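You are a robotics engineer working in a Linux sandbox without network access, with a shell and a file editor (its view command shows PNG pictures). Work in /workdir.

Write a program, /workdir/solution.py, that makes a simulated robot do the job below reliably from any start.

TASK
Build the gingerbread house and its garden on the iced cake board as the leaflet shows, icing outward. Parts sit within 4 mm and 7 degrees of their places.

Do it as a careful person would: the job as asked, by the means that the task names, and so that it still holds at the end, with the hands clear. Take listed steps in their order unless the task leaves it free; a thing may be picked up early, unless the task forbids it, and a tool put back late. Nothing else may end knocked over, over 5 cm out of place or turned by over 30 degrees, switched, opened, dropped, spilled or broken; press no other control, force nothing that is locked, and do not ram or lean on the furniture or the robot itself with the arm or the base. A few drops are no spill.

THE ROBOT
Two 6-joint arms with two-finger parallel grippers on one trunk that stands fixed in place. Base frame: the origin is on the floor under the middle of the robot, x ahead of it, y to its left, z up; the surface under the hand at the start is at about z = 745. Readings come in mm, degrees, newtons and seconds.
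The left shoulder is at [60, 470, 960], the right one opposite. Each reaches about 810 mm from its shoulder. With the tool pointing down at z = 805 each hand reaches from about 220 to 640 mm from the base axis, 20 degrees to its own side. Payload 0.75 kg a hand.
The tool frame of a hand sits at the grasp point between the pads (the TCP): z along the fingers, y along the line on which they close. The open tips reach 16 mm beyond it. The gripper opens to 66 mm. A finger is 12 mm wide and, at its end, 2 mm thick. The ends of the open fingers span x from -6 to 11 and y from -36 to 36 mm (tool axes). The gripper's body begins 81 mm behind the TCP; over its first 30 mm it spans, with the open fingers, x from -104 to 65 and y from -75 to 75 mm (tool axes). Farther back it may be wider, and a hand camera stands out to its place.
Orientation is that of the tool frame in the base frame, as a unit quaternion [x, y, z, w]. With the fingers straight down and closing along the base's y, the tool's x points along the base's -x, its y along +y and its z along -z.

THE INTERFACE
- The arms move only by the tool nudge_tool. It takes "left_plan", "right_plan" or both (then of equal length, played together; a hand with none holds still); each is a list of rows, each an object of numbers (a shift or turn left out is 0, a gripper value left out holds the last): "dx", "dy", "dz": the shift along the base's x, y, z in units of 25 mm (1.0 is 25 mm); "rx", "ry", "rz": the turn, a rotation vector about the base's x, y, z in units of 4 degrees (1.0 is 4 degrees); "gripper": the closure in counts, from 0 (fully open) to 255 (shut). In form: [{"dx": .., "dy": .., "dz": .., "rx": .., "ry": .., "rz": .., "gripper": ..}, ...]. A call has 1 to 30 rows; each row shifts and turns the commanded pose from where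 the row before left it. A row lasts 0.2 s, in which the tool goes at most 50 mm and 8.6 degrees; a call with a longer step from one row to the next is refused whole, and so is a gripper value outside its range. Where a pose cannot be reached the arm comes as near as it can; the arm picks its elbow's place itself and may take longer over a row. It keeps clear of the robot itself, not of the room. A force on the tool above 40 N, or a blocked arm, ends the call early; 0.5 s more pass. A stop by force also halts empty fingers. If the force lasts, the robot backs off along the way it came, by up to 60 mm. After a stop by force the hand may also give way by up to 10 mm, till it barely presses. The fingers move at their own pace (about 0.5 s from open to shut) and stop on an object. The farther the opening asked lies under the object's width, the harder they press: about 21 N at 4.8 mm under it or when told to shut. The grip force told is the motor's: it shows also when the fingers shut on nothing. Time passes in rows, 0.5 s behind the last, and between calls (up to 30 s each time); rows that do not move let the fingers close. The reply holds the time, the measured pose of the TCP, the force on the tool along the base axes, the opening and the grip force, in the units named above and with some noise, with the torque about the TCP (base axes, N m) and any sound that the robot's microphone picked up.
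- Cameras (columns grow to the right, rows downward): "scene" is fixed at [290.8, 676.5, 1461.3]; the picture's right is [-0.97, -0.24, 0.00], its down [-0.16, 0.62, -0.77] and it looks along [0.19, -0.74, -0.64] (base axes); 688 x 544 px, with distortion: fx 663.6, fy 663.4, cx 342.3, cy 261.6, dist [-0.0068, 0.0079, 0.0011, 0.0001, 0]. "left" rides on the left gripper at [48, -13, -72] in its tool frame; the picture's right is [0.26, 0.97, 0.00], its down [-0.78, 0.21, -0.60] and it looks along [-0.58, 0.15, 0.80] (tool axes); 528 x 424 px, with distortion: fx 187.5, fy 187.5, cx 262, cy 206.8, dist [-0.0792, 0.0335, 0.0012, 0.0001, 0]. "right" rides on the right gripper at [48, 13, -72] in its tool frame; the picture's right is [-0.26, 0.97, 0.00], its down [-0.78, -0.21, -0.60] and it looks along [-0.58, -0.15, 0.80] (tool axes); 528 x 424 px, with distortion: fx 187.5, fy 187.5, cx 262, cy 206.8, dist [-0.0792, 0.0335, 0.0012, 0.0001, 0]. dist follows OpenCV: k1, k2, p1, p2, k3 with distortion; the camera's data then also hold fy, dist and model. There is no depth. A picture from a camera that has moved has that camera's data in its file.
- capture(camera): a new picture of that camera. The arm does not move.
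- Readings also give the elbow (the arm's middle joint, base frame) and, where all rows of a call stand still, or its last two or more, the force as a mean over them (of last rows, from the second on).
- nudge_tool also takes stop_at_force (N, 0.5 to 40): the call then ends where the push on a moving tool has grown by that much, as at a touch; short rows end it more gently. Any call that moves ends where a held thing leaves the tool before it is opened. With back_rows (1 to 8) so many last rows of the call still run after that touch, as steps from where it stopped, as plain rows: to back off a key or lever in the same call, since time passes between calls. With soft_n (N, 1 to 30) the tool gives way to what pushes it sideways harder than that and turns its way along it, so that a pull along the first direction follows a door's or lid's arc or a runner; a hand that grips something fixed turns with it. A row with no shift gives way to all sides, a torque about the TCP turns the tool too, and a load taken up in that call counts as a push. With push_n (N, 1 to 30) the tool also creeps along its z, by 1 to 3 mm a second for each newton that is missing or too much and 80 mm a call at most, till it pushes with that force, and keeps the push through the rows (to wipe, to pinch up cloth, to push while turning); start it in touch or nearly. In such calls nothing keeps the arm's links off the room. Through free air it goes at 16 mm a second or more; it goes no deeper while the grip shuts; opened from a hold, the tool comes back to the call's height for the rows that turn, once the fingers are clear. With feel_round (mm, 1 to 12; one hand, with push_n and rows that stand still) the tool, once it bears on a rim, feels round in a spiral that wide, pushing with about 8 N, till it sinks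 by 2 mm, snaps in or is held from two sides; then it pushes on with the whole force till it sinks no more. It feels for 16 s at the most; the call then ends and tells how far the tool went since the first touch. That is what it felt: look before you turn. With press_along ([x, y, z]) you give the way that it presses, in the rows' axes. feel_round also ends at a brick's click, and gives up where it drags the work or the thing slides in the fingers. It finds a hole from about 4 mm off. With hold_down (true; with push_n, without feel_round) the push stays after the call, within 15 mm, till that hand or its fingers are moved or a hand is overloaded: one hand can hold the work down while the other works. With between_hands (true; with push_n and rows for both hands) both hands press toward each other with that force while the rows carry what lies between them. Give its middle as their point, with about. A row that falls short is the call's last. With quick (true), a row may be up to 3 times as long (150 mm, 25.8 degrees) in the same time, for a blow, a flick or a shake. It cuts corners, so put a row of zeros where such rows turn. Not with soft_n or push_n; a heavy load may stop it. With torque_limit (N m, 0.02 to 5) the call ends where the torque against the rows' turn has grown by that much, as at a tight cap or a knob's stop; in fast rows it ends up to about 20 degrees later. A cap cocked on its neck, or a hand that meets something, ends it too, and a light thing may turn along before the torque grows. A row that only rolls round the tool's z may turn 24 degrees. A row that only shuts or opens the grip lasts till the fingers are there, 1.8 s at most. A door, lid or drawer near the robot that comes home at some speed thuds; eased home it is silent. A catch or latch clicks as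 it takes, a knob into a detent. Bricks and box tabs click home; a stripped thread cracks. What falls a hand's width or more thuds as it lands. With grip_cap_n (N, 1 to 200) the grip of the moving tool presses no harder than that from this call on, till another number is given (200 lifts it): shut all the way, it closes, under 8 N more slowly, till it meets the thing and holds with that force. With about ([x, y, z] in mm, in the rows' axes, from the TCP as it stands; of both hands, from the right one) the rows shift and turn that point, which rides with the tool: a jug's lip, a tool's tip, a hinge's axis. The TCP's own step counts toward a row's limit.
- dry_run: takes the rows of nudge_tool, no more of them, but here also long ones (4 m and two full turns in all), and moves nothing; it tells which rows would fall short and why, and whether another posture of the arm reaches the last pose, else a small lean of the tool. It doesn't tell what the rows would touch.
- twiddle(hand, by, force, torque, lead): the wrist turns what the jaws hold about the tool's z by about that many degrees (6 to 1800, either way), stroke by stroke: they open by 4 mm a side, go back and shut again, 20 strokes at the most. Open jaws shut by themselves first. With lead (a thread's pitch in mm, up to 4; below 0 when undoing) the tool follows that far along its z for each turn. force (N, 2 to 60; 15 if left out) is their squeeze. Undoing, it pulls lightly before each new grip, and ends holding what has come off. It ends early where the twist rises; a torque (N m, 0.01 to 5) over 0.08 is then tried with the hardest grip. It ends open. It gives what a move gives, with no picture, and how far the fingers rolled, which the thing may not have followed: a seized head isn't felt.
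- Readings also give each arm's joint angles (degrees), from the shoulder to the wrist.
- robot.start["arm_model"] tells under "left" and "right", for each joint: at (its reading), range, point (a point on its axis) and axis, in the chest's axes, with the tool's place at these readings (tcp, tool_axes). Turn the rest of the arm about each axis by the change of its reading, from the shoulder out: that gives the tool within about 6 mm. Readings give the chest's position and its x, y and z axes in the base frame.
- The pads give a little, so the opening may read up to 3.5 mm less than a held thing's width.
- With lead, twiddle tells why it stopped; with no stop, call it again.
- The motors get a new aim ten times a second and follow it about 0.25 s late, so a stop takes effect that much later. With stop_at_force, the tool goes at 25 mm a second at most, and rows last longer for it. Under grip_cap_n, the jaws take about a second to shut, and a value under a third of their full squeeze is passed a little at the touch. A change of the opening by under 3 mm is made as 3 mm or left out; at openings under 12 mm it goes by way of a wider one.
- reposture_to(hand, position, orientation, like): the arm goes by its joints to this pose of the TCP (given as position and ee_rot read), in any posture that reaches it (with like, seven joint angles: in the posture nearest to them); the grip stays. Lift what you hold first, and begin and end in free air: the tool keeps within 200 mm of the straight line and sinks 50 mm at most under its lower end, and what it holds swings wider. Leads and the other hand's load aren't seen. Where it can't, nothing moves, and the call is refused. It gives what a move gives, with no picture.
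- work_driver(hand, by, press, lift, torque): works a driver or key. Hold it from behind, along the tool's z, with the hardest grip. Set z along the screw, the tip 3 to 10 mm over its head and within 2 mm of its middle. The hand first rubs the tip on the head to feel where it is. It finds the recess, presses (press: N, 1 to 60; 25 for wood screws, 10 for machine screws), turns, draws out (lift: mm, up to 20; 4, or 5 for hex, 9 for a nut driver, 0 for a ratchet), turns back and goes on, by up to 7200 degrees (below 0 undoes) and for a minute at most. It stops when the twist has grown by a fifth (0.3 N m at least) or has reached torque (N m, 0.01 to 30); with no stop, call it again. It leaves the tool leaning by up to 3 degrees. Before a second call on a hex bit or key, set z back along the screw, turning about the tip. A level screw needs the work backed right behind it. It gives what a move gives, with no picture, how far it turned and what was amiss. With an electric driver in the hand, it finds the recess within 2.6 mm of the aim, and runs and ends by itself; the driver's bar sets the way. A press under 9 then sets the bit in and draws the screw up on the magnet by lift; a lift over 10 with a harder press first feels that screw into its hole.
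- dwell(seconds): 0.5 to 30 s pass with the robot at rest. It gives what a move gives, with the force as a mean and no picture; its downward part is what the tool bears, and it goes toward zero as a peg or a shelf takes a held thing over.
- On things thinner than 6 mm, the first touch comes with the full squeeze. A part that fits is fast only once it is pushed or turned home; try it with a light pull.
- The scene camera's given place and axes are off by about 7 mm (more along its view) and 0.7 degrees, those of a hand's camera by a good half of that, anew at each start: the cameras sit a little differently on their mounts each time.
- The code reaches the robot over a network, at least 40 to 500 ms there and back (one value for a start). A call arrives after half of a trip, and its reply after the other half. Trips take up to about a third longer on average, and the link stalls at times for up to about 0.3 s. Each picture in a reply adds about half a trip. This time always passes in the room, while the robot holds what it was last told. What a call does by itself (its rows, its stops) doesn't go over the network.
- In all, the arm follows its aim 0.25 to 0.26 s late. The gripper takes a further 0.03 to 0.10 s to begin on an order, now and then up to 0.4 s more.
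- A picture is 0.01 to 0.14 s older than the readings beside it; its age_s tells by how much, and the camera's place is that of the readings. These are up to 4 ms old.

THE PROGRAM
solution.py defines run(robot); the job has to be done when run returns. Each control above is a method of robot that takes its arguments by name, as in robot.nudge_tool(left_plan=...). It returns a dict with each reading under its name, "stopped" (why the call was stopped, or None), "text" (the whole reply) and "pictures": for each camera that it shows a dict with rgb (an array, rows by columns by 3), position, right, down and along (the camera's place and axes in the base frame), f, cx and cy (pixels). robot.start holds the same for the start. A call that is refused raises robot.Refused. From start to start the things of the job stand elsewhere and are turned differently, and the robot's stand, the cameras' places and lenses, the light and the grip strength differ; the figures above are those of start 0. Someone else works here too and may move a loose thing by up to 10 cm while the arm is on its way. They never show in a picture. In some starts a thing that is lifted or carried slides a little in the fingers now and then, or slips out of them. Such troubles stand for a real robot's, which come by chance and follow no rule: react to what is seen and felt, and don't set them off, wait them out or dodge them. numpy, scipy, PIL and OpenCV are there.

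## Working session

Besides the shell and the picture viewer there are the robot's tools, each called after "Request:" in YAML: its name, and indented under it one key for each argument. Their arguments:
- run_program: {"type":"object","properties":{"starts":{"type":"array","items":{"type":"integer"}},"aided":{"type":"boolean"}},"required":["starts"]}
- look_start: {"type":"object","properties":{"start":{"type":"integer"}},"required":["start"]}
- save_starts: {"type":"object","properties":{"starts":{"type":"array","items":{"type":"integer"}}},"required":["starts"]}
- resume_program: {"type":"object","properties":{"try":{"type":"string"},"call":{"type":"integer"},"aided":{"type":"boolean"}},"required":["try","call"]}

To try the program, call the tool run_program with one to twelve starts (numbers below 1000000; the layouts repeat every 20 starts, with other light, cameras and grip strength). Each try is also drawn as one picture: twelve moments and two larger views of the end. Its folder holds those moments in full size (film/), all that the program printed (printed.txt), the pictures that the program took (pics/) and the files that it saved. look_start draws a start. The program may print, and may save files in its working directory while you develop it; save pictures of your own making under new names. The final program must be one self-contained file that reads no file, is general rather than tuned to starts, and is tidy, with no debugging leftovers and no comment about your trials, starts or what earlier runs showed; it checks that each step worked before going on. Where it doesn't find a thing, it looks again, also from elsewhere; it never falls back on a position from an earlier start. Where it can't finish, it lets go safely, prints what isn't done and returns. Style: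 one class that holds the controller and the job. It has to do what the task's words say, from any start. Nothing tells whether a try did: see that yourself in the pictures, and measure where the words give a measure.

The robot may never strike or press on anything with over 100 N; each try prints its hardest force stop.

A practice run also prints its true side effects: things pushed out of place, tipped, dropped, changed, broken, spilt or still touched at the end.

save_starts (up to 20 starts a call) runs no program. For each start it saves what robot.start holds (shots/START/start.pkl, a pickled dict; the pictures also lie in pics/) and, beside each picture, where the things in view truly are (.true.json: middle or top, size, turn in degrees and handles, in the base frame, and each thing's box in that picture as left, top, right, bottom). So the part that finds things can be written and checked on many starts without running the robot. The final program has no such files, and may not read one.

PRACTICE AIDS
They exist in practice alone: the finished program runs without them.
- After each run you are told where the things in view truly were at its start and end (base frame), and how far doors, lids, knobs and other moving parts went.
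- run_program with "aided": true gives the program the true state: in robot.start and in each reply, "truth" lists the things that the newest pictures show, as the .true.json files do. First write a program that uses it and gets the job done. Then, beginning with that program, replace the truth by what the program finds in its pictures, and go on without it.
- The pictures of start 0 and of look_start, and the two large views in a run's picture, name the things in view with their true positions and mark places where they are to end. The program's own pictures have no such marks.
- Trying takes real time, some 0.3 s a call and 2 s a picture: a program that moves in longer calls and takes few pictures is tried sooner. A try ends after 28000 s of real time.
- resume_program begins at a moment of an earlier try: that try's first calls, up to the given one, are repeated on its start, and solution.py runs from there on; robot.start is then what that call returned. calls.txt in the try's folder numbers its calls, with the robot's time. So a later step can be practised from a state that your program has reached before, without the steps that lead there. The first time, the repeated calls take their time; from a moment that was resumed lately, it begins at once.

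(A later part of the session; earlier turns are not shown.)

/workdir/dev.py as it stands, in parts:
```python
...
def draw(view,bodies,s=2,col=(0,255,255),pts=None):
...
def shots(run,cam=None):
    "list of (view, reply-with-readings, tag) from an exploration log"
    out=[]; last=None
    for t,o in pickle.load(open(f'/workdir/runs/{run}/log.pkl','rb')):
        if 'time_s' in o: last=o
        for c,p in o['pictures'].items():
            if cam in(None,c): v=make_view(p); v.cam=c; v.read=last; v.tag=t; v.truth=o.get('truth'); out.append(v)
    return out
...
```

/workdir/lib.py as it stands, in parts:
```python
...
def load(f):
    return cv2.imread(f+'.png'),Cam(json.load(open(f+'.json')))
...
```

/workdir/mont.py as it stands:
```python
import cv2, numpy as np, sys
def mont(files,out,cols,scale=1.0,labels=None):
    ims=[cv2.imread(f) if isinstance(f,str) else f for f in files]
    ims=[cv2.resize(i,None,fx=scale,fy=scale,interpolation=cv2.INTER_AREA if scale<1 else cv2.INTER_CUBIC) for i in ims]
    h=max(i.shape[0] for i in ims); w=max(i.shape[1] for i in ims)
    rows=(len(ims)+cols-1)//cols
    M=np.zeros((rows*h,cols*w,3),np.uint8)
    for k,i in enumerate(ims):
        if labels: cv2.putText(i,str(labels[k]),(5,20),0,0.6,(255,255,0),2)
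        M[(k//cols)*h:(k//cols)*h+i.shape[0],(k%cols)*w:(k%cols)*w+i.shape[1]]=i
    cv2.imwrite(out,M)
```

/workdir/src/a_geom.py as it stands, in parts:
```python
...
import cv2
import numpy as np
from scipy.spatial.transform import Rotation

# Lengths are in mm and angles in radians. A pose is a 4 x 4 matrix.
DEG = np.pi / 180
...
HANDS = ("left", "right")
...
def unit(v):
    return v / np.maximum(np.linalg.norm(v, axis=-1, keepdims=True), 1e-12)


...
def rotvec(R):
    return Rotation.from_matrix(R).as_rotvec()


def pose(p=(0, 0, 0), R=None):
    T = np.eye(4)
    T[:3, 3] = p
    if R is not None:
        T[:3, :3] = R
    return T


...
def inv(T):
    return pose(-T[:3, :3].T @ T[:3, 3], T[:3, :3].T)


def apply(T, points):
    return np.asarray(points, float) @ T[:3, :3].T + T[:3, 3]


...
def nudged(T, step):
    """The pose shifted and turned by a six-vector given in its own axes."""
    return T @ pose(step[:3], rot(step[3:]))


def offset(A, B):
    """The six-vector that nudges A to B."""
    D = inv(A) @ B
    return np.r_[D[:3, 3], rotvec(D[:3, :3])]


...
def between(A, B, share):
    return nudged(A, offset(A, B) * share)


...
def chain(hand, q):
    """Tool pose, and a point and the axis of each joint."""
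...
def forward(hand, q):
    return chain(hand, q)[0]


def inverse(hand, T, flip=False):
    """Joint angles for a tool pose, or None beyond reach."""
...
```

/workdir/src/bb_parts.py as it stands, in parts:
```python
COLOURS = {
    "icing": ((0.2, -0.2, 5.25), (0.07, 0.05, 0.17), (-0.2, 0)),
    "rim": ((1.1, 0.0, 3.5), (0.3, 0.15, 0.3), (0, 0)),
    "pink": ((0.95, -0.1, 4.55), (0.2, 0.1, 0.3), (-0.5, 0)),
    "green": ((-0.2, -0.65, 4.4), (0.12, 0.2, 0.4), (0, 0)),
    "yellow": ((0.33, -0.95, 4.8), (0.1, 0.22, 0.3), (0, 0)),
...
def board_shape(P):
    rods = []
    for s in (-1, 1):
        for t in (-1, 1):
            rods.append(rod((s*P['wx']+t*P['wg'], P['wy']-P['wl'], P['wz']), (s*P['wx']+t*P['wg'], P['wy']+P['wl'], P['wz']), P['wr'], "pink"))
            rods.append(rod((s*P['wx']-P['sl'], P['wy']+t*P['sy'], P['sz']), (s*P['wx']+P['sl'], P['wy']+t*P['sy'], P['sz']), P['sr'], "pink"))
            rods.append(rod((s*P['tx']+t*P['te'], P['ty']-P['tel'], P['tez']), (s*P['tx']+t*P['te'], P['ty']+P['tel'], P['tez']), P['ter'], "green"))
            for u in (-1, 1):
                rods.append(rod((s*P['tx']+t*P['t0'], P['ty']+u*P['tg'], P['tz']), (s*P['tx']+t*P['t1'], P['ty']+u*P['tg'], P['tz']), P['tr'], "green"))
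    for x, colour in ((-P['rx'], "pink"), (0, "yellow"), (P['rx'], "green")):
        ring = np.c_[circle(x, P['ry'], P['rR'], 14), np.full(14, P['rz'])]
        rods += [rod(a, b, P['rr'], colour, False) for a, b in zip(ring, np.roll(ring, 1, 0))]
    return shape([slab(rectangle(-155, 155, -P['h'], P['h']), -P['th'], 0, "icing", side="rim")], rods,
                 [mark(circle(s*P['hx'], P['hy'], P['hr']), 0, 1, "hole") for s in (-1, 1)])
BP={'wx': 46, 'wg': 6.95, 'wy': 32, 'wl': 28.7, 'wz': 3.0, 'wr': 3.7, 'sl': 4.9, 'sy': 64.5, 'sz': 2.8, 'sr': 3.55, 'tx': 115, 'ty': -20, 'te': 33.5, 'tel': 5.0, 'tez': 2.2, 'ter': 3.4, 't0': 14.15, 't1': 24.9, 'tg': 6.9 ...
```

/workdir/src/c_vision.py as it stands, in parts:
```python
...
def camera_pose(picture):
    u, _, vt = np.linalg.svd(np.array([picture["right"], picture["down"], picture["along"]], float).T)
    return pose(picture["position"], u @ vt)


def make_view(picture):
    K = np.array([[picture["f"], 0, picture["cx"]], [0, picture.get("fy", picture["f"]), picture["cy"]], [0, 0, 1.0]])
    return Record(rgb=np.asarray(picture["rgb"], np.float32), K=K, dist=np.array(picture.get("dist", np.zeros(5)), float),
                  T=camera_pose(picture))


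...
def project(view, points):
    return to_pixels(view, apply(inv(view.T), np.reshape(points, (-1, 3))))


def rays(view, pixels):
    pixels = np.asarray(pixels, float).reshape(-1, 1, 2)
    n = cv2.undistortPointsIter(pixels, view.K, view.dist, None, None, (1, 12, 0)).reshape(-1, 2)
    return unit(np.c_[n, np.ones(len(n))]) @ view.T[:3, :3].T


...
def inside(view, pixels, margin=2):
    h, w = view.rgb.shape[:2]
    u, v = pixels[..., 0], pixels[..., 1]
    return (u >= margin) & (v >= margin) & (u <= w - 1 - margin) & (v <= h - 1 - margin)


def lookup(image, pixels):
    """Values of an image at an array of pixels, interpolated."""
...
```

```bash
cd /workdir
mkdir -p old; cp -r src old/src1; cp dev.py shapefit.py old/
cat > src/b_shapes.py <<'E'
# ---------------------------------------------------------------- shapes
# A shape is made of slabs (extruded outlines), rods (capsules), hulls (convex solids) and lines (drawn edges).

def loop_edges(loops):
    return np.concatenate(loops), np.concatenate([np.roll(loop, -1, 0) for loop in loops])


def wound(loop, sense):
    loop = np.array(loop, float)
    a, b = loop_edges([loop])
    return loop if sense * np.sum(a[:, 0] * b[:, 1] - a[:, 1] * b[:, 0]) > 0 else loop[::-1]


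def lifted(points, z):
    return np.c_[points, np.full(len(points), z)]


def dotted(a, b, spacing):
    """Points along segments: the segment of each, and how far along it lies."""
    counts = np.maximum(np.ceil(np.linalg.norm(b - a, axis=1) / spacing), 1).astype(int)
    which = np.repeat(np.arange(len(a)), counts)
    share = (np.arange(len(which)) - np.repeat(np.cumsum(counts) - counts, counts) + 0.5) / counts[which]
    return a[which] + (b - a)[which] * share[:, None], which, share


def slab(outline, low, high, colour, holes=(), T=np.eye(4), side=None):
    """An outline in the xy plane of T, extruded from low to high; side is the colour of its rim."""
    loops = [wound(outline, 1)] + [wound(hole, -1) for hole in holes]
    a, b = loop_edges(loops)
    starts = np.cumsum([0] + [len(loop) for loop in loops])
    before = np.concatenate([s + np.roll(np.arange(len(loop)), 1) for s, loop in zip(starts, loops)])
    rim = np.r_[a, dotted(a, b, 5)[0]]
    return Record(a=a, b=b, before=before, normal=lifted(unit(b - a)[:, ::-1] * [1, -1], 0), low=low, high=high,
                  box=(np.r_[a.min(0), low], np.r_[a.max(0), high]), T=T, Ti=inv(T), colour=colour, side=side or colour,
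                  balls=lifted(apply(T, np.r_[lifted(rim, low), lifted(rim, high)]), 0))


def rod(a, b, radius, colour, ends=True):
    a, b = np.array([a, b], float)
    return Record(a=a, b=b, radius=radius, colour=colour, ends=ends,
                  balls=lifted(np.linspace(a, b, 2 + int(np.linalg.norm(b - a) / max(radius, 4))), radius))


def hull(corners, spacing=6):
    corners = np.array(corners, float)
    solid = ConvexHull(corners)
    faces = solid.equations
    creases = [np.delete(solid.simplices[i], k) for i, row in enumerate(solid.neighbors) for k, j in enumerate(row)
               if i < j and faces[i, :3] @ faces[j, :3] < 0.97]
    points = np.r_[corners[solid.vertices], dotted(*corners[np.transpose(creases)], spacing)[0]]
    return Record(faces=np.unique(faces.round(4), axis=0), box=(corners.min(0), corners.max(0)), balls=lifted(points, 0))


def block(x0, x1, y0, y1, z0, z1, spacing=8):
    return hull(list(itertools.product((x0, x1), (y0, y1), (z0, z1))), spacing)


def line(points, out, colour):
    """An open edge with the colour on one side; out points to the other."""
    points = np.array(points, float)
    return Record(rows=np.stack([points[:-1], points[1:], np.broadcast_to(out, points[1:].shape)], 1), facing=None, colour=colour)


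def mark(outline, level, colour, T=np.eye(4)):
    """A patch of colour on the face of a slab at that level."""
    a, b = loop_edges([wound(outline, 1)])
    out = lifted(unit(b - a)[:, ::-1] * [1, -1], 0) @ T[:3, :3].T
    return Record(rows=np.stack([apply(T, lifted(a, level)), apply(T, lifted(b, level)), out], 1),
                  facing=T[:3, 2] * (1 if level >= 0 else -1), colour=colour)


def shape(slabs=(), rods=(), hulls=(), lines=()):
    balls = np.concatenate([piece.balls for piece in (*slabs, *rods, *hulls)] or [np.zeros((1, 4))])
    return Record(slabs=slabs, rods=rods, hulls=hulls, lines=lines, balls=balls,
                  box=((balls[:, :3] - balls[:, 3:]).min(0), (balls[:, :3] + balls[:, 3:]).max(0)),
                  rod_a=np.array([r.a for r in rods]), rod_b=np.array([r.b for r in rods]),
                  rod_radius=np.array([r.radius for r in rods]))


def rectangle(x0, x1, y0, y1):
    return [(x0, y0), (x1, y0), (x1, y1), (x0, y1)]


def circle(x, y, radius, n=12):
    angles = np.arange(n) * 2 * np.pi / n
    return np.c_[x + radius * np.cos(angles), y + radius * np.sin(angles)]


def mirrored(half):
    """A symmetric outline from its right half."""
    return list(half) + [(-x, y) for x, y in reversed(half) if x != 0]


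def in_outline(s, p):
    x, y = p[:, :1], p[:, 1:2]
    dy = s.b[:, 1] - s.a[:, 1]
    crossing = s.a[:, 0] + (y - s.a[:, 1]) * (s.b[:, 0] - s.a[:, 0]) / np.where(dy == 0, 1e-9, dy)
    return np.sum(((s.a[:, 1] > y) != (s.b[:, 1] > y)) & (x < crossing), 1) % 2 == 1


def box_span(box, origin, d):
    d = np.where(np.abs(d) < 1e-9, 1e-9, d)
    t0, t1 = (box[0] - origin) / d, (box[1] - origin) / d
    return np.maximum(np.minimum(t0, t1).max(1), 0), np.maximum(t0, t1).min(1)


def box_distance(box, points):
    return np.linalg.norm(np.maximum(np.maximum(box[0] - points, points - box[1]), 0), axis=-1)


def cast_slab(s, origin, d):
    origin, d = apply(s.Ti, origin), d @ s.T[:3, :3]
    depth = np.full(len(d), np.inf)
    near, far = box_span(s.box, origin, d)
    hit = np.flatnonzero(near < far)
    if len(hit):
        d, near, far = d[hit], near[hit], far[hit]
        edge, gap = s.b - s.a, s.a - origin[:2]
        det = d[:, :1] * edge[:, 1] - d[:, 1:2] * edge[:, 0]
        det = np.where(np.abs(det) < 1e-12, 1e-12, det)
        t = (gap[:, 0] * edge[:, 1] - gap[:, 1] * edge[:, 0]) / det
        share = (gap[:, 0] * d[:, 1:2] - gap[:, 1] * d[:, :1]) / det
        t = np.where((share >= 0) & (share <= 1) & (t >= near[:, None] - 1e-6) & (t <= far[:, None]), t, np.inf).min(1)
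        depth[hit] = np.where(in_outline(s, origin + d * (near + 1e-6)[:, None]), near, t)
    return depth


def cast_hull(h, origin, d):
    rate = d @ h.faces[:, :3].T
    t = -(h.faces[:, :3] @ origin + h.faces[:, 3]) / np.where(rate == 0, 1e-12, rate)
    near, far = np.where(rate < 0, t, -np.inf).max(1), np.where(rate < 0, np.inf, t).min(1)
    return np.where((near < far) & (near > 0), near, np.inf)


def cast(form, origin, d):
    """How far unit rays from origin go before they meet the shape, all in its own axes."""
    depth = np.full(len(d), np.inf)
    near, far = box_span(form.box, origin, d)
    hit = np.flatnonzero(near < far)
    if not len(hit):
        return depth
    d = d[hit]
    found = [cast_slab(s, origin, d) for s in form.slabs] + [cast_hull(h, origin, d) for h in form.hulls]
    if form.rods:
        a, e = form.rod_a - origin, form.rod_b - form.rod_a
        da, de = d @ a.T, d @ e.T
        aa, ae, ee = np.sum(a * a, 1), np.sum(a * e, 1), np.sum(e * e, 1)
        share = np.clip((da * de - ae) / np.maximum(ee - de * de, 1e-9), 0, 1)
        t = da + share * de
        room = form.rod_radius ** 2 - (aa + 2 * share * ae + share ** 2 * ee - t * t)
        found.append(np.where((room > 0) & (t > 0), t - np.sqrt(np.abs(room)), np.inf).min(1))
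    depth[hit] = np.min(found, 0)
    return depth


def segment_distance(p, a, b):
    """Distances of points (rows) to segments (columns)."""
    e = b - a
    ee = np.maximum(np.sum(e * e, 1), 1e-9)
    along = p @ e.T - np.sum(a * e, 1)
    share = np.clip(along / ee, 0, 1)
    square = np.sum(p * p, 1)[:, None] - 2 * p @ a.T + np.sum(a * a, 1) - 2 * share * along + share ** 2 * ee
    return np.sqrt(np.maximum(square, 0))


def distance(form, points):
    """Distances of points to the shape, negative inside."""
    found = []
    for s in form.slabs:
        p = apply(s.Ti, points)
        across = segment_distance(p[:, :2], s.a, s.b).min(1) * np.where(in_outline(s, p), -1, 1)
        along = np.maximum(s.low - p[:, 2], p[:, 2] - s.high)
        found.append(np.hypot(np.maximum(across, 0), np.maximum(along, 0)) + np.minimum(np.maximum(across, along), 0))
    for h in form.hulls:
        depth = (points @ h.faces[:, :3].T + h.faces[:, 3]).max(1)
        found.append(np.where(depth > 0, np.maximum(depth, box_distance(h.box, points)), depth))
    if form.rods:
        found.append((segment_distance(points, form.rod_a, form.rod_b) - form.rod_radius).min(1))
    return np.min(found, 0)


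def room_between(form, other, T, enough):
    """The gap between two shapes, the other at pose T in the first one's axes, as far as it is less than enough."""
    least = enough
    for a, b, to_a in ((form, other, T), (other, form, inv(T))):
        points = apply(to_a, b.balls[:, :3])
        near = box_distance(a.box, points) - b.balls[:, 3] < max(least, 0.1)
        if near.any():
            least = min(least, np.min(distance(a, points[near]) - b.balls[near, 3]))
    return least


def outline(form, eye):
    """The shape's outlines as seen from eye: rows of segment start, end and outward direction, and their colours."""
    rows, colours = [np.zeros((0, 3, 3))], [np.zeros(0, str)]

    def add(more, colour):
        rows.append(more)
        colours.append(np.broadcast_to(colour, len(more)))

    def add_rim(s, a, b, out, colour):
        add(np.stack([apply(s.T, a), apply(s.T, b), out @ s.T[:3, :3].T], 1), colour)

    for s in form.slabs:
        e = apply(s.Ti, eye)
        front = np.sum((e[:2] - s.a) * s.normal[:, :2], 1) > 0
        for level, up in ((s.low, -1), (s.high, 1)):
            face = (e[2] - level) * up > 0
            rim = front != face
            add_rim(s, lifted(s.a[rim], level), lifted(s.b[rim], level), s.normal[rim] + up * Z, s.colour if face else s.side)
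            if face and s.side != s.colour:
                add_rim(s, lifted(s.a[front], level), lifted(s.b[front], level), s.normal[front] - up * Z, s.colour)
        turn = (front != front[s.before]) & (np.cross(s.normal[s.before], s.normal)[:, 2] > 0)
        add_rim(s, lifted(s.a[turn], s.low), lifted(s.a[turn], s.high), (s.normal + s.normal[s.before])[turn], s.side)
    for drawn in form.lines:
        if drawn.facing is None or unit(eye - drawn.rows[0, 0]) @ drawn.facing > 0.2:
            add(drawn.rows, drawn.colour)
    for r in form.rods:
        axis = unit(r.b - r.a + 1e-6)
        angles = np.linspace(0, np.pi, (13 if r.radius > 8 else 7) if r.ends else 2)[:, None]
        ring = []
        for centre, sense in ((r.b, 1), (r.a, -1)):
            sight = eye - centre
            lean = min(r.radius / np.linalg.norm(sight), 0.9)
            sight = unit(sight)
            side = unit(np.cross(axis, sight))
            spokes = sense * (np.cos(angles) * side + np.sin(angles) * np.cross(sight, side))
            ring.append(np.stack([centre + r.radius * (spokes * np.sqrt(1 - lean ** 2) + sight * lean), spokes], 1))
        ring = np.concatenate(ring)
        pairs = np.stack([ring[:, 0], np.roll(ring[:, 0], -1, 0), ring[:, 1] + np.roll(ring[:, 1], -1, 0)], 1)
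        add(pairs if r.ends else pairs[1::2], r.colour)
    return np.concatenate(rows), np.concatenate(colours)


E
python - <<'E'
import re
s=open('/workdir/src/a_geom.py').read()
s=s.replace("import numpy as np\nfrom scipy.spatial.transform","import numpy as np\nfrom scipy.linalg import block_diag\nfrom scipy.spatial import ConvexHull\nfrom scipy.spatial.transform")
open('/workdir/src/a_geom.py','w').write(s)
E
cat > src/cc_belief.py <<'E'
# ---------------------------------------------------------------- the belief
# All poses are frames in one Kalman filter. A frame hangs on a parent; a tool's frame hangs on its arm, whose joints
# truly stand off their readings by a fixed amount and by a sag that grows with gravity's lever.

def new_belief():
    return Record(frames=[], arms=[], P=np.zeros((0, 0)))


def new_unknowns(belief, sigma):
    belief.P = block_diag(belief.P, np.diag(np.square(sigma)))
    return slice(len(belief.P) - len(sigma), len(belief.P))


def six(shift, turn):
    """Deviations for a frame from those of its place (mm) and its turn (degrees)."""
    return np.r_[np.ones(3) * shift, np.ones(3) * turn * DEG]


def new_frame(belief, T, sigma, parent=None, arm=None, **more):
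    belief.frames.append(Record(T=T, parent=parent, arm=arm, at=new_unknowns(belief, sigma), **more))
    return belief.frames[-1]


def new_arm(belief, hand, q, mount):
    arm = Record(hand=hand, q=q, errors=np.zeros(12), at=new_unknowns(belief, DEG * np.r_[1.5, 1, 1, 3, 3, 3, 0, .7, .7, 1, 1, 0]))
    arm.tool = new_frame(belief, np.eye(4), TOOL_NOISE, arm=arm)
    arm.camera = new_frame(belief, mount, six(4, 0.4), arm.tool)
    belief.arms.append(arm)
    return arm


def levers(hand, q):
    """Gravity's lever about each joint, in half metres."""
    T, points, axes = chain(hand, q)
    return np.sum(axes * np.cross(T[:3, 3] - T[:3, 2] * 110 - points, -Z), 1) / 500


def true_angles(arm, q):
    return q + arm.errors[:6] + arm.errors[6:] * levers(arm.hand, q)


def world(f):
    if f.arm:
        return forward(f.arm.hand, true_angles(f.arm, f.arm.q)) @ f.T
    return f.T if f.parent is None else world(f.parent) @ f.T


def adjoint(T):
    """Turns a small nudge of a frame at pose T into the same motion in the axes that T is given in."""
    A = np.zeros((6, 6))
    A[:3, :3] = A[3:, 3:] = T[:3, :3]
    A[:3, 3:] = np.cross(T[:3, 3], T[:3, :3].T).T
    return A


def sensitivity(belief, f):
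    """How a frame moves in the base axes with each unknown."""
    if f is None:
        return np.zeros((6, len(belief.P)))
    J = sensitivity(belief, f.parent)
    J[:, f.at] = adjoint(world(f))
    if f.arm:
        _, points, axes = chain(f.arm.hand, true_angles(f.arm, f.arm.q))
        twists = np.c_[np.cross(points, axes), axes].T
        J[:, f.arm.at] = np.c_[twists, twists * levers(f.arm.hand, f.arm.q)]
    return J


def relative_sensitivity(belief, f, other):
    """How a frame is nudged against another one with each unknown."""
    return adjoint(inv(world(f))) @ (sensitivity(belief, f) - sensitivity(belief, other))


def doubt(belief, f, other, points=((0, 0, 0),)):
    """The largest deviation (mm) of points of a frame against another frame."""
    J = relative_sensitivity(belief, f, other)
    S = J @ belief.P @ J.T
    moves = [adjoint(pose(-np.array(p, float)))[:3] for p in points]
    return max(np.sqrt(np.linalg.eigvalsh(A @ S @ A.T)[-1]) for A in moves)


def shift_belief(belief, step):
    for f in belief.frames:
        if step[f.at].any():
            f.T = nudged(f.T, step[f.at])
    for arm in belief.arms:
        arm.errors = arm.errors + step[arm.at]


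def snapshot(belief):
    return [f.T for f in belief.frames], [arm.errors for arm in belief.arms], belief.P.copy()


def restore(belief, kept):
    for f, T in zip(belief.frames, kept[0]):
        f.T = T
    for arm, errors in zip(belief.arms, kept[1]):
        arm.errors = errors
    belief.P = kept[2].copy()


def loosen(belief, f, sigma, keep=1.0):
    """Adds doubt to a frame, and keeps only that share of what tied it to the rest."""
    belief.P[f.at] *= keep
    belief.P[:, f.at] *= keep
    belief.P[f.at, f.at] += np.diag(np.square(sigma))


def set_frame(belief, f, T, sigma, parent=None):
    f.T, f.parent = T, parent
    loosen(belief, f, sigma, 0)


def hang(belief, f, parent):
    """Gives a frame a new parent without moving it."""
    A = np.eye(len(belief.P))
    A[f.at] = relative_sensitivity(belief, f, parent)
    belief.P = A @ belief.P @ A.T
    f.T, f.parent = (world(f) if parent is None else inv(world(parent)) @ world(f)), parent


def set_angles(belief, arm, q):
    """New readings; what was learnt of the tool's local error fades as the arm moves on."""
    keep = np.exp(-np.linalg.norm(q - arm.q) / (40 * DEG))
    arm.q, arm.tool.T = q, between(np.eye(4), arm.tool.T, keep)
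    loosen(belief, arm.tool, TOOL_NOISE * np.sqrt(1 - keep ** 2), keep)


def angles_for(arm, T, flip=False):
    """The readings at which the tool truly has pose T, or None."""
    true = inverse(arm.hand, T @ inv(arm.tool.T), flip)
    if true is None:
        return None
    q = true - arm.errors[:6]
    return q - arm.errors[6:] * levers(arm.hand, q)


TOOL_NOISE = six(0.6, 0.15)


E
cat > src/d_fit.py <<'E'
# ---------------------------------------------------------------- fitting shapes to pictures
# A body is a frame with a shape. The scene lists all that may hide it: records of a shape, its pose and its colour.

def tone(rgb):
    """Redness, blueness and brightness, as logarithms."""
    log = np.log(rgb + 10)
    return np.stack([log[..., 0] - log[..., 1], log[..., 2] - log[..., 1], log.mean(-1)], -1)


def unlike(tones, colour):
    """How many deviations the tones lie from a colour."""
    mean, deviation, slope = COLOURS[colour]
    d = tones - np.array(mean, np.float32)
    return np.sqrt(((d[..., 0] - slope[0] * d[..., 2]) / deviation[0]) ** 2
                   + ((d[..., 1] - slope[1] * d[..., 0]) / deviation[1]) ** 2 + (d[..., 2] / deviation[2]) ** 2)


def likeness(view, colour, blur=0):
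    """A map of how well each pixel has the colour, from 0 to 1."""
    if (colour, blur) not in view.maps:
        view.maps[colour, blur] = (cv2.GaussianBlur(likeness(view, colour), (0, 0), blur) if blur
                                   else np.clip((3.8 - unlike(view.tones, colour)) / 1.6, 0, 1).astype(np.float32))
    return view.maps[colour, blur]


def first_hit(view, scene, d):
    """Depth and index of the thing that each ray from the camera meets first."""
    depths = np.full((len(scene) + 1, len(d)), 1e9)
    for row, thing in zip(depths, scene):
        row[:] = cast(thing.form, apply(inv(thing.T), view.T[:3, 3]), d @ thing.T[:3, :3])
    return depths.min(0), depths.argmin(0)


def visible_edges(view, body, scene, spacing=3.5):
    """Points on the body's outline that the view should show against another colour."""
    T = world(body)
    eye = apply(inv(T), view.T[:3, 3])
    rows, colours = outline(body.form, eye)
    length = np.linalg.norm(rows[:, 1] - rows[:, 0], axis=1)
    points, which, share = dotted(rows[:, 0], rows[:, 1], 0.8)
    along = unit(rows[:, 1] - rows[:, 0])[which]
    uv = project(view, apply(T, points))
    tangent = project(view, apply(T, points + along * 0.1)) - uv
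    scale = np.linalg.norm(tangent, axis=1) * 10
    run = np.cumsum(np.where(inside(view, uv, 4), scale * (length / np.bincount(which))[which], 0))
    corner = np.minimum(share, 1 - share) * length[which] * scale
    keep = np.flatnonzero((np.diff(run // spacing, prepend=0) > 0) & ((corner > 1.2) | (length[which] < 6)))
    points, uv, which, along = points[keep], uv[keep], which[keep], along[keep]
    out = np.cross(along, points - eye)
    out = unit(out * np.sign(np.sum(out * rows[which, 2], 1))[:, None])
    normal = unit(tangent[keep])[:, ::-1] * [1, -1]
    normal *= np.sign(np.sum(normal * (project(view, apply(T, points + out * 0.1)) - uv), 1))[:, None]
    colours, reach = colours[which], np.linalg.norm(points - eye, axis=1)
    keep = cast(body.form, eye, unit(points + out * 0.15 - eye)) > reach - 2.5
    others = [thing for thing in scene if thing.body is not body]
    if others and keep.any():
        depth, hit = first_hit(view, others, rays(view, np.concatenate([uv + 3 * normal, uv - 2.5 * normal])))
        behind = np.array([thing.colour for thing in others] + [""])[hit[:len(uv)]]
        keep &= (depth[:len(uv)] > reach - 3) & (depth[len(uv):] > reach - 3)
        keep &= (behind != colours) | (depth[:len(uv)] < reach + 1) & (colours != body.colour)
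    return Record(body=body, points=points[keep], uv=uv[keep], normal=normal[keep], colours=colours[keep])


def measure_edges(view, edges, reach):
    """Looks along each outline point's normal for the step out of its colour."""
    steps = np.arange(-2 * reach - 4, 2 * reach + 5) / 2
    path = edges.uv[:, None] + steps[:, None] * edges.normal[:, None]
    aside = edges.normal[:, None, ::-1] * [0.8, -0.8]
    profile = (lookup(view.rgb, path + aside) + lookup(view.rgb, path - aside)) / 2
    tones = tone(profile)
    slope = np.linalg.norm(profile[:, 2:] - profile[:, :-2], axis=2)
    off = np.zeros(tones.shape[:2], np.float32)
    for colour in np.unique(edges.colours):
        off[edges.colours == colour] = unlike(tones[edges.colours == colour], colour)
    inner, outer = off[:, 1:-7], off[:, 7:-1]
    contrast = np.linalg.norm((tones[:, 7:-1] - tones[:, 1:-7]) * np.float32([2, 2, 1]), axis=2)
    before, peak, after = slope[:, 2:-4], slope[:, 3:-3], slope[:, 4:-2]
    merit = (np.clip((4.6 - inner) / 1.5, 0, 1) * np.clip((outer - inner + 0.3) / 1.2, 0, 1) * np.clip((contrast - 0.07) / 0.2, 0, 1)
             * (peak >= before) * (peak > after) * inside(view, path[:, 4:-4]))
    strength = np.sqrt(peak / np.maximum((peak * (merit > 0)).max(1, keepdims=True), 1e-6))
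    best = np.argmax(merit * strength * np.exp(-np.square(steps[4:-4] / reach)), 1)
    rows = np.arange(len(best))
    b, p, a = before[rows, best], peak[rows, best], after[rows, best]
    shift = steps[4:-4][best] + 0.25 * (a - b) / np.maximum(2 * p - a - b, 1e-6)
    edges.merit = merit[rows, best]
    edges.found = edges.uv + np.where(edges.merit > 0, shift, 0)[:, None] * edges.normal
    return edges


def misses(view, edges):
    """How far each found edge lies from the outline (pixels), and how the outline moves as the body is nudged."""
    p = edges.points
    uv = np.split(project(view, apply(world(edges.body), np.concatenate([p, p + X * 0.05, p + Y * 0.05, p + Z * 0.05]))), 4)
    gradient = np.stack([np.sum((moved - uv[0]) * edges.normal, 1) * 20 for moved in uv[1:]], 1)
    return np.sum((edges.found - uv[0]) * edges.normal, 1), np.c_[gradient, np.cross(p, gradient)]


def edge_equations(view, edges, tolerance):
    """Robust normal equations for the body's nudge; all its edges may be seen a little too far out or in."""
    miss, J = misses(view, edges)
    J = lifted(J, 1)
    weight = edges.merit / (1 + (miss / tolerance) ** 2) ** 2 / (1.2 * tolerance) ** 2
    H, g = J.T @ (J * weight[:, None]), J.T @ (miss * weight)
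    share = H[:6, 6] / (H[6, 6] + 1 / 0.2 ** 2)
    return H[:6, :6] - np.outer(share, H[6, :6]), g[:6] - share * g[6]


def fit(belief, view, bodies, scene, reaches=(8, 4, 2.5), blurs=()):
    """Corrects the belief so that the bodies' outlines lie on the view's edges; gives the edges of each body."""
    view.T = world(view.frame)
    total = search(belief, view, bodies, scene(), blurs) if blurs else np.zeros(len(belief.P))
    groups = []
    for reach in reaches:
        things = scene()
        groups = [visible_edges(view, body, things, 3.5 if reach < 5 else 5) for body in bodies]
        groups = [measure_edges(view, edges, reach) for edges in groups if len(edges.uv) > 2]
        if not groups:
            return []
        J = np.concatenate([relative_sensitivity(belief, edges.body, view.frame) for edges in groups])
        PJ = belief.P @ J.T
        S = J @ PJ + np.diag(np.tile(six(0.12, 0.08) ** 2, len(groups)))
        for share in (0.8, 0.5, 0.35, 0.3):
            H, g = zip(*[edge_equations(view, edges, max(reach * share, 0.8)) for edges in groups])
            H = block_diag(*H)
            gain = np.linalg.solve((H @ S + np.eye(len(S))).T, PJ.T).T
            step = gain @ (np.concatenate(g) + H @ J @ total) - total
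            shift_belief(belief, step)
            total += step
            view.T = world(view.frame)
    belief.P = belief.P - gain @ H @ PJ.T
    belief.P = (belief.P + belief.P.T) / 2
    for edges in groups:
        edges.good = (edges.merit > 0.2) & (np.abs(misses(view, edges)[0]) < 1.3)
    return groups


def support(groups, body=None):
    """How many outline points were found where the fit has them, and how many were looked for."""
    good = np.concatenate([edges.good for edges in groups if body is None or edges.body is body] + [np.zeros(0, bool)])
    return int(good.sum()), len(good)


def agreement(view, edges, steps, blur):
    """For each trial nudge of a body: how well its outline then parts its colours from the rest."""
    p = edges.points @ Rotation.from_rotvec(steps[:, 3:]).as_matrix().transpose(0, 2, 1) + steps[:, None, :3]
    uv = project(view, apply(world(edges.body), p.reshape(-1, 3))).reshape(len(steps), -1, 2)
    total = np.zeros(len(steps))
    for colour in np.unique(edges.colours):
        pick = edges.colours == colour
        image, step = likeness(view, colour, blur), edges.normal[pick] * (blur + 0.7)
        total += np.sum((lookup(image, uv[:, pick] - step) - lookup(image, uv[:, pick] + step)) * inside(view, uv[:, pick]), 1)
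    return total


def search(belief, view, bodies, scene, blurs, count=400):
    """Shifts the belief, within its doubt, to where the bodies' colours fit best, by ever narrower random trials."""
    groups = [edges for edges in (visible_edges(view, body, scene, 9) for body in bodies) if len(edges.uv)]
    if not groups:
        return np.zeros(len(belief.P))
    J = np.concatenate([relative_sensitivity(belief, edges.body, view.frame) for edges in groups])
    scale = np.tile([1, 1, 1, 60, 60, 60], len(groups))[:, None]
    values, vectors = np.linalg.eigh(J * scale @ belief.P @ (J * scale).T)
    wide = values >= min(0.5, values[-1])
    modes = belief.P @ (J * scale).T @ (vectors[:, wide] / np.sqrt(values[wide]))
    rng, n = np.random.default_rng(0), wide.sum()
    best, spread = np.zeros((1, n)), np.eye(n)
    for blur in blurs:
        trials = np.r_[best, best[rng.integers(len(best), size=count)] + rng.standard_normal((count, n)) @ np.linalg.cholesky(spread).T]
        steps = np.split(trials @ (J @ modes).T, len(groups), 1)
        score = sum(agreement(view, edges, step, blur) for edges, step in zip(groups, steps)) - 0.1 * np.sum(trials ** 2, 1)
        best = trials[np.argsort(-score)[:12]]
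        spread = 0.2 * spread + 0.25 * np.atleast_2d(np.cov(best.T))
    shift_belief(belief, modes @ best[0])
    view.T = world(view.frame)
    return modes @ best[0]


E
python - <<'E'
s=open('/workdir/src/c_vision.py').read()
s=s.replace('''    return Record(rgb=np.asarray(picture["rgb"], np.float32), K=K, dist=np.array(picture.get("dist", np.zeros(5)), float),
                  T=camera_pose(picture))''','''    rgb = np.asarray(picture["rgb"], np.float32)
    return Record(rgb=rgb, tones=tone(cv2.GaussianBlur(rgb, (0, 0), 0.7)), maps={}, K=K, T=camera_pose(picture),
                  dist=np.array(picture.get("dist", np.zeros(5)), float))''')
open('/workdir/src/c_vision.py','w').write(s+'\n')
s=open('/workdir/src/bb_parts.py').read()
s=s.replace('''"rim")], rods,
                 [mark(circle(s*P['hx'], P['hy'], P['hr']), 0, 1, "hole") for s in (-1, 1)])''','''"rim")], rods,
                 lines=[mark(circle(s*P['hx'], P['hy'], P['hr']), 0, "hole") for s in (-1, 1)])''')
s=s.replace('''    "hole":''','''    "finger": ((0.2, -0.1, 3.6), (0.14, 0.1, 0.36), (0, 0)),
    "hole":''')
open('/workdir/src/bb_parts.py','w').write(s)
s=open('/workdir/src/b_shapes.py').read()
s=s.replace("depth[hit] = np.min(found, 0)","depth[hit] = np.min(found, 0) if found else np.inf")
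open('/workdir/src/b_shapes.py','w').write(s)
E
python - <<'E'
import pickle,numpy as np,sys
sys.path.insert(0,'/workdir')
from dev import *
for h in HANDS:
    Ms=[]
    for s in range(20):
        o=pickle.load(open(f'/workdir/shots/{s}/start.pkl','rb')); v=make_view(o['pictures'][h]); T=pose(o[h+'_position'],Rotation.from_quat(o[h+'_ee_rot']).as_matrix()); M=inv(T)@v.T
        Ms.append(np.r_[M[:3,3],rotvec(M[:3,:3])/DEG,v.K[0,0],v.K[0,2],v.K[1,2],v.dist[:2]*100])
    Ms=np.array(Ms); print(h,Ms.mean(0),Ms.std(0)); print(Ms[:4])
print(o.keys())
E
```

```text
left [ 48.15 -12.89 -72.81 -31.19 -23.98  72.43 187.5  262.   206.8   -7.92   3.35] [0.53 0.62 0.18 0.08 0.09 0.06 0.   0.   0.   0.   0.  ]
[[ 47.56 -12.56 -72.95 -31.23 -23.97  72.45 187.5  262.   206.8   -7.92   3.35]
 [ 48.18 -12.12 -72.62 -31.2  -24.02  72.51 187.5  262.   206.8   -7.92   3.35]
 [ 48.04 -13.12 -72.98 -31.27 -23.98  72.34 187.5  262.   206.8   -7.92   3.35]
 [ 48.16 -13.62 -72.79 -31.17 -23.9   72.4  187.5  262.   206.8   -7.92   3.35]]
right [ 48.2   12.86 -73.07 -25.7  -33.4  100.82 187.5  262.   206.8   -7.92   3.35] [0.33 0.36 0.15 0.07 0.11 0.06 0.   0.   0.   0.   0.  ]
[[ 48.06  13.3  -73.07 -25.73 -33.46 100.83 187.5  262.   206.8   -7.92   3.35]
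 [ 48.53  13.31 -73.23 -25.66 -33.42 100.83 187.5  262.   206.8   -7.92   3.35]
 [ 48.09  12.71 -73.22 -25.74 -33.25 100.72 187.5  262.   206.8   -7.92   3.35]
 [ 48.08  12.26 -72.69 -25.68 -33.29 100.81 187.5  262.   206.8   -7.92   3.35]]
dict_keys(['stopped', 'text', 'time_s', 'left_position', 'left_ee_rot', 'left_contact_force', 'left_wrist_torque', 'left_finger_gap', 'left_grasp_force', 'left_joint angles', 'left_elbow', 'right_position', 'right_ee_rot', 'right_contact_force', 'right_wrist_torque', 'right_finger_gap', 'right_grasp_force', 'right_joint angles', 'right_elbow', 'chest position', 'chest axes', 'pictures', 'arm_model'])
```

```bash
cd /workdir; cat > shapefit.py <<'E'
from dev import *
def shape_step(items,build,P,keys,sig=3.0,tol=0.8,reaches=(4,2.5),P0=None):
    """items: list of Record(belief, view, bodies (with .key for fitted forms), scene); build(P)->{key:form}. Each item's belief is restored after use."""
    forms=build(P); alts=[build({**P,k:P[k]+0.02}) for k in keys]
    H=np.eye(len(keys))/sig**2; g=np.zeros(len(keys)); tot=[]
    if P0: g+=H@np.array([P0[k]-P[k] for k in keys])
    for it in items:
        if hasattr(it,'setup'): it.setup()
        for b in it.belief.frames:
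            if getattr(b,'key',None) in forms: b.form=forms[b.key]
        kept=snapshot(it.belief); v=it.view
        groups=fit(it.belief,v,it.bodies,it.scene,reaches,getattr(it,'blurs',()))
        it.groups=groups; it.drawn=[(b.form,world(b)) for b in it.bodies]; it.T=v.T
        if not groups: restore(it.belief,kept); continue
        Jr=np.concatenate([relative_sensitivity(it.belief,e.body,v.frame) for e in groups]); S=Jr@kept[2]@Jr.T+np.diag(np.tile(six(.05,.03)**2,len(groups)))
        Js=[];Jp=[];M=[];W=[]
        for n,e in enumerate(groups):
            miss,G=misses(v,e); eye=apply(inv(world(e.body)),v.T[:3,3]); J=np.zeros((len(miss),len(keys)))
            if getattr(e.body,'key',None) in forms:
                rows,_=outline(e.body.form,eye); w=segment_distance(e.points,rows[:,0],rows[:,1]).argmin(1)
                d=rows[w,1]-rows[w,0]; sh=np.sum((e.points-rows[w,0])*d,1)/np.maximum(np.sum(d*d,1),1e-9)
                for k,a in enumerate(alts):
                    r2,_=outline(a[e.body.key],eye)
                    if r2.shape!=rows.shape: continue
                    dd=(r2-rows)[w]; dp=(dd[:,0]*(1-sh[:,None])+dd[:,1]*sh[:,None])/0.02
                    dp[np.abs(dp).max(1)>8]=0
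                    J[:,k]=np.sum(dp*G[:,:3],1)
            Q=np.zeros((len(miss),6*len(groups)+1)); Q[:,6*n:6*n+6]=G; Q[:,-1]=1
            Js.append(J);Jp.append(Q);M.append(miss);W.append(e.merit/(1+(miss/tol)**2)**2)
        Js,Jp,M,W=map(np.concatenate,(Js,Jp,M,W))
        A=Jp.T@(Jp*W[:,None])+block_diag(np.linalg.inv(S),1/.15**2)
        Bm=Jp.T@(Js*W[:,None])
        H+=Js.T@(Js*W[:,None])-Bm.T@np.linalg.solve(A,Bm); g+=Js.T@(M*W)
        a,b=support(groups); tot.append((a/max(b,1),np.median(np.abs(M[W>0])) if (W>0).any() else 1))
        it.post=[f.T for f in it.belief.frames]
        restore(it.belief,kept)
    d=np.linalg.solve(H,g)
    for k,x in zip(keys,d): P[k]=P[k]+x
    return np.mean(tot,0),np.sqrt(np.diag(np.linalg.inv(H)))
def showP(P,n=1): print({k:round(float(x),n) for k,x in P.items()})
E
cat > t6.py <<'E'
from shapefit import *
def plane(P,x,z): return (x,P['y0']+(16-z)*P['sl']/70,z)
def finger_lines(P,s):
    m=np.array([1,s,1]); L=[]
    def add(pts,out): L.append(line(np.array(pts)*m,np.array(out)*m,'finger'))
    add([plane(P,P['bx'],15.5),plane(P,P['cx'],-45)],(-1,-.3,.3))     # far edge of inner face
    add([plane(P,P['ax'],P['tz']),plane(P,P['bx'],P['tz'])],(0,-1,1))
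    add([(P['ax2'],P['ay'],15.),(P['dx'],P['dy'],-25)],(1,1,.3))    # outer near edge
    add([plane(P,P['w0'],-20),plane(P,P['w1'],-41)],(-1,-.2,0))
    add([plane(P,10,P['w2']),plane(P,17,P['w3'])],(-1,0,-1))
    add([plane(P,15,P['w4']),plane(P,2,P['w5'])],(0,0,1))
    return shape(lines=L)
build=lambda P:{s:finger_lines(P,s) for s in(-1,1)}
P=dict(y0=0.1,sl=7.2,bx=-1.5,cx=-23.5,ax=8,tz=15.7,ax2=8.2,ay=1.5,dx=16,dy=16,w0=4.7,w1=8.2,w2=-44.2,w3=-51.7,w4=-55.5,w5=-55.3)
items=[]
def item(v,h,o,M):
    b=new_belief(); cam=new_frame(b,M,six(4,.4)); v.frame=cam; g=o[h+'_finger_gap']/2
    F=[new_frame(b,pose((0,s*g,0)),six(0,0),key=s,colour='finger',form=build(P)[s]) for s in(-1,1)]
    return Record(belief=b,view=v,bodies=F,scene=lambda:[],blurs=(9,6,4,2.5,1.5),h=h,M=M)
for s in range(20):
    o=pickle.load(open(f'/workdir/shots/{s}/start.pkl','rb'))
    for h in HANDS:
        v=make_view(o['pictures'][h]); T=pose(o[h+'_position'],Rotation.from_quat(o[h+'_ee_rot']).as_matrix()); items.append(item(v,h,o,inv(T)@v.T))
for i,v in enumerate(shots('006_start19')):
    if i in(1,2,9,10):
        o=v.read;h=v.cam; T=pose(o[h+'_position'],Rotation.from_quat(o[h+'_ee_rot']).as_matrix()); items.append(item(v,h,o,inv(T)@v.T))
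if __name__=='__main__':
    P0=dict(P)
    for k in range(4):
        r=shape_step(items,build,P,[k for k in P if k not in('y0',)],reaches=(8,5,3),P0=P0,sig=2); print(r)
    showP(P)
    for h in HANDS:
        E=np.array([np.r_[it.post[0][:3,3]-it.M[:3,3],rotvec(it.post[0][:3,:3]@it.M[:3,:3].T)/DEG,np.divide(*support(it.groups))] for it in items if it.h==h]); print(h,E.mean(0),E.std(0)); print(E[[0,1,2,3,4,5,19,20,21]])
    ims=[]
    for it in [items[i] for i in (0,1,6,7,40,41)]:
        it.view.T=it.T; ims.append(draw(it.view,it.drawn,1,pts=np.concatenate([e.found[~e.good] for e in it.groups])))
    mont(ims,'v/a.png',3)
E
time python t6.py
```

```text
(array([0.56, 0.77]), array([0.15, 0.5 , 0.54, 2.  , 0.42, 0.49, 0.57, 0.48, 0.56, 0.46, 0.46, 0.66, 0.66, 0.49, 0.49]))
(array([0.11, 1.37]), array([0.39, 0.9 , 1.37, 2.  , 0.79, 1.29, 1.27, 1.29, 1.26, 0.73, 0.79, 0.83, 0.97, 0.66, 0.66]))
(array([0.17, 1.12]), array([0.27, 0.58, 0.8 , 2.  , 1.11, 0.8 , 1.  , 0.72, 0.87, 0.57, 0.57, 0.62, 0.62, 0.68, 0.7 ]))
(array([0.31, 0.7 ]), array([0.31, 0.52, 0.75, 2.  , 0.98, 0.57, 1.04, 0.51, 0.8 , 0.49, 0.5 , 0.67, 0.67, 0.66, 0.68]))
{'y0': 0.1, 'sl': -0.6, 'bx': -14.1, 'cx': -16.4, 'ax': 8.0, 'tz': 30.1, 'ax2': 13.7, 'ay': -8.7, 'dx': 22.4, 'dy': 6.6, 'w0': 5.6, 'w1': 12.7, 'w2': -25.7, 'w3': -33.1, 'w4': -35.7, 'w5': -35.5}
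left [-8.62  4.17 -2.17 -0.   -0.11 -0.07  0.29] [1.99 4.75 2.45 0.2  0.13 0.14 0.07]
[[ -8.98   4.93  -5.04   0.04  -0.1   -0.07   0.33]
 [ -5.77   9.14  -2.62  -0.13  -0.15  -0.22   0.31]
 [ -8.43   8.29  -2.82  -0.23  -0.19  -0.17   0.29]
 [ -9.88   5.16   6.74  -0.14   0.18   0.33   0.41]
 [ -7.04   8.76  -4.25  -0.38  -0.17  -0.24   0.38]
 [ -9.11  -5.51   1.52   0.1   -0.06   0.06   0.25]
 [-10.57   6.27  -1.72  -0.3   -0.34  -0.11   0.36]
 [-10.18   5.85  -3.79  -0.31  -0.24   0.06   0.3 ]
 [-10.43   6.02  -5.15   0.17  -0.06   0.05   0.23]]
right [-8.33 -6.68 -1.42  0.04 -0.12  0.09  0.32] [2.63 4.74 2.26 0.26 0.14 0.11 0.04]
[[-10.15  -6.24  -4.5    0.19  -0.22   0.1    0.26]
 [ -6.77  -5.05  -6.54  -0.31   0.02  -0.1    0.39]
 [ -6.02 -10.28  -1.24   0.46  -0.16   0.17   0.37]
 [-12.22  -7.02  -3.67  -0.06  -0.23   0.     0.35]
 [ -9.71 -12.72   0.83   0.53  -0.01   0.19   0.3 ]
 [ -5.05  -8.74   0.21  -0.16   0.02   0.24   0.37]
 [ -9.41   8.92   2.06  -0.51  -0.3   -0.11   0.29]
 [-10.32 -11.15  -0.84   0.34  -0.32   0.18   0.29]
 [-10.73 -11.02  -1.47  -0.3    0.03  -0.02   0.34]]
real	0m11.534s
user	0m11.001s
sys	0m0.689s
```

View /workdir/v/a.png

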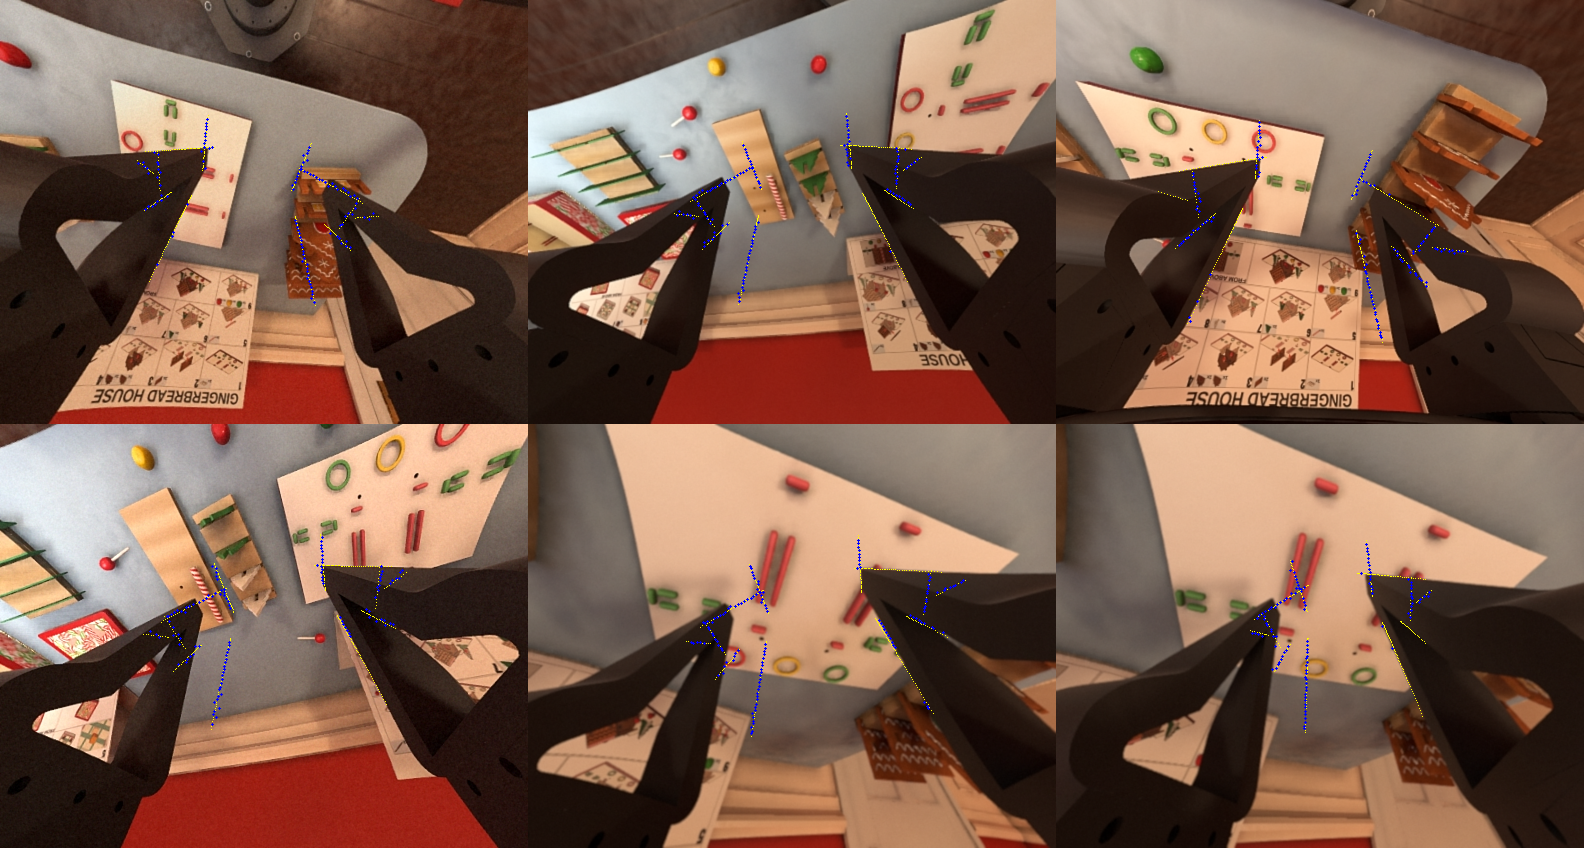

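```bash
cd /workdir; python - <<'E'
s=open('shapefit.py').read()
s=s.replace("kept=snapshot(it.belief); v=it.view\n","kept=snapshot(it.belief); v=it.view; before={id(b):inv(world(v.frame))@world(b) for b in it.bodies}\n")
s=s.replace("g+=Js.T@(M*W)\n","moved=np.concatenate([offset(before[id(e.body)],inv(v.T)@world(e.body)) for e in groups])\n        g+=Js.T@(M*W)-Bm.T@np.linalg.solve(A,Jp.T@(M*W)-(0 if len(groups)>1 else np.r_[np.linalg.solve(S,moved),0])-(np.r_[np.linalg.pinv(S,1e-7,hermitian=True)@moved,0] if len(groups)>1 else 0))\n")
open('shapefit.py','w').write(s)
E
sed -i 's/for k in range(4):/for k in range(int(sys.argv[1])):/' t6.py; python t6.py 1
```

```text
(array([0.56, 0.77]), array([0.15, 0.5 , 0.54, 2.  , 0.42, 0.49, 0.57, 0.48, 0.56, 0.46, 0.46, 0.66, 0.66, 0.49, 0.49]))
{'y0': 0.1, 'sl': 7.0, 'bx': -0.8, 'cx': -21.9, 'ax': 8.0, 'tz': 15.2, 'ax2': 8.6, 'ay': 2.6, 'dx': 17.0, 'dy': 18.2, 'w0': 6.0, 'w1': 9.9, 'w2': -43.4, 'w3': -50.8, 'w4': -56.5, 'w5': -56.4}
left [-2.28 -0.38 -0.31 -0.1   0.32 -0.09  0.54] [3.28 2.54 2.99 0.14 0.17 0.12 0.08]
[[-3.84 -2.54 -1.8   0.15  0.45 -0.12  0.58]
 [ 0.02  1.75  0.04 -0.11  0.31 -0.14  0.49]
 [-3.14  0.77 -0.22 -0.15  0.45 -0.1   0.59]
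 [ 3.39  0.26 -4.21  0.1   0.3   0.04  0.52]
 [-3.87  0.56  4.47  0.02  0.35 -0.25  0.45]
 [-3.4   3.2   0.14 -0.34  0.45 -0.16  0.52]
 [-6.13 -1.69  1.93 -0.23  0.44 -0.01  0.56]
 [-6.19 -2.11  1.65 -0.1   0.44  0.09  0.63]
 [-6.02 -1.53  1.65 -0.03  0.33  0.23  0.67]]
right [-3.05 -0.37  2.12  0.06  0.29  0.07  0.59] [3.55 2.35 3.4  0.22 0.1  0.14 0.05]
[[-5.35  1.87 -0.23  0.24  0.26 -0.05  0.61]
 [-3.07  3.36  1.66  0.02  0.43  0.02  0.65]
 [-1.76 -1.37  5.56  0.48  0.17  0.11  0.54]
 [-7.26  1.52 -0.11  0.19  0.27  0.07  0.59]
 [-4.17 -4.76  3.38 -0.07  0.36  0.21  0.63]
 [ 3.27 -2.6  -1.72 -0.08  0.37 -0.09  0.5 ]
 [-6.34 -2.5   6.05  0.08  0.3   0.3   0.67]
 [-6.31 -1.91  5.54  0.39  0.15  0.29  0.57]
 [-6.44 -2.9   6.22 -0.02  0.27  0.03  0.56]]
```

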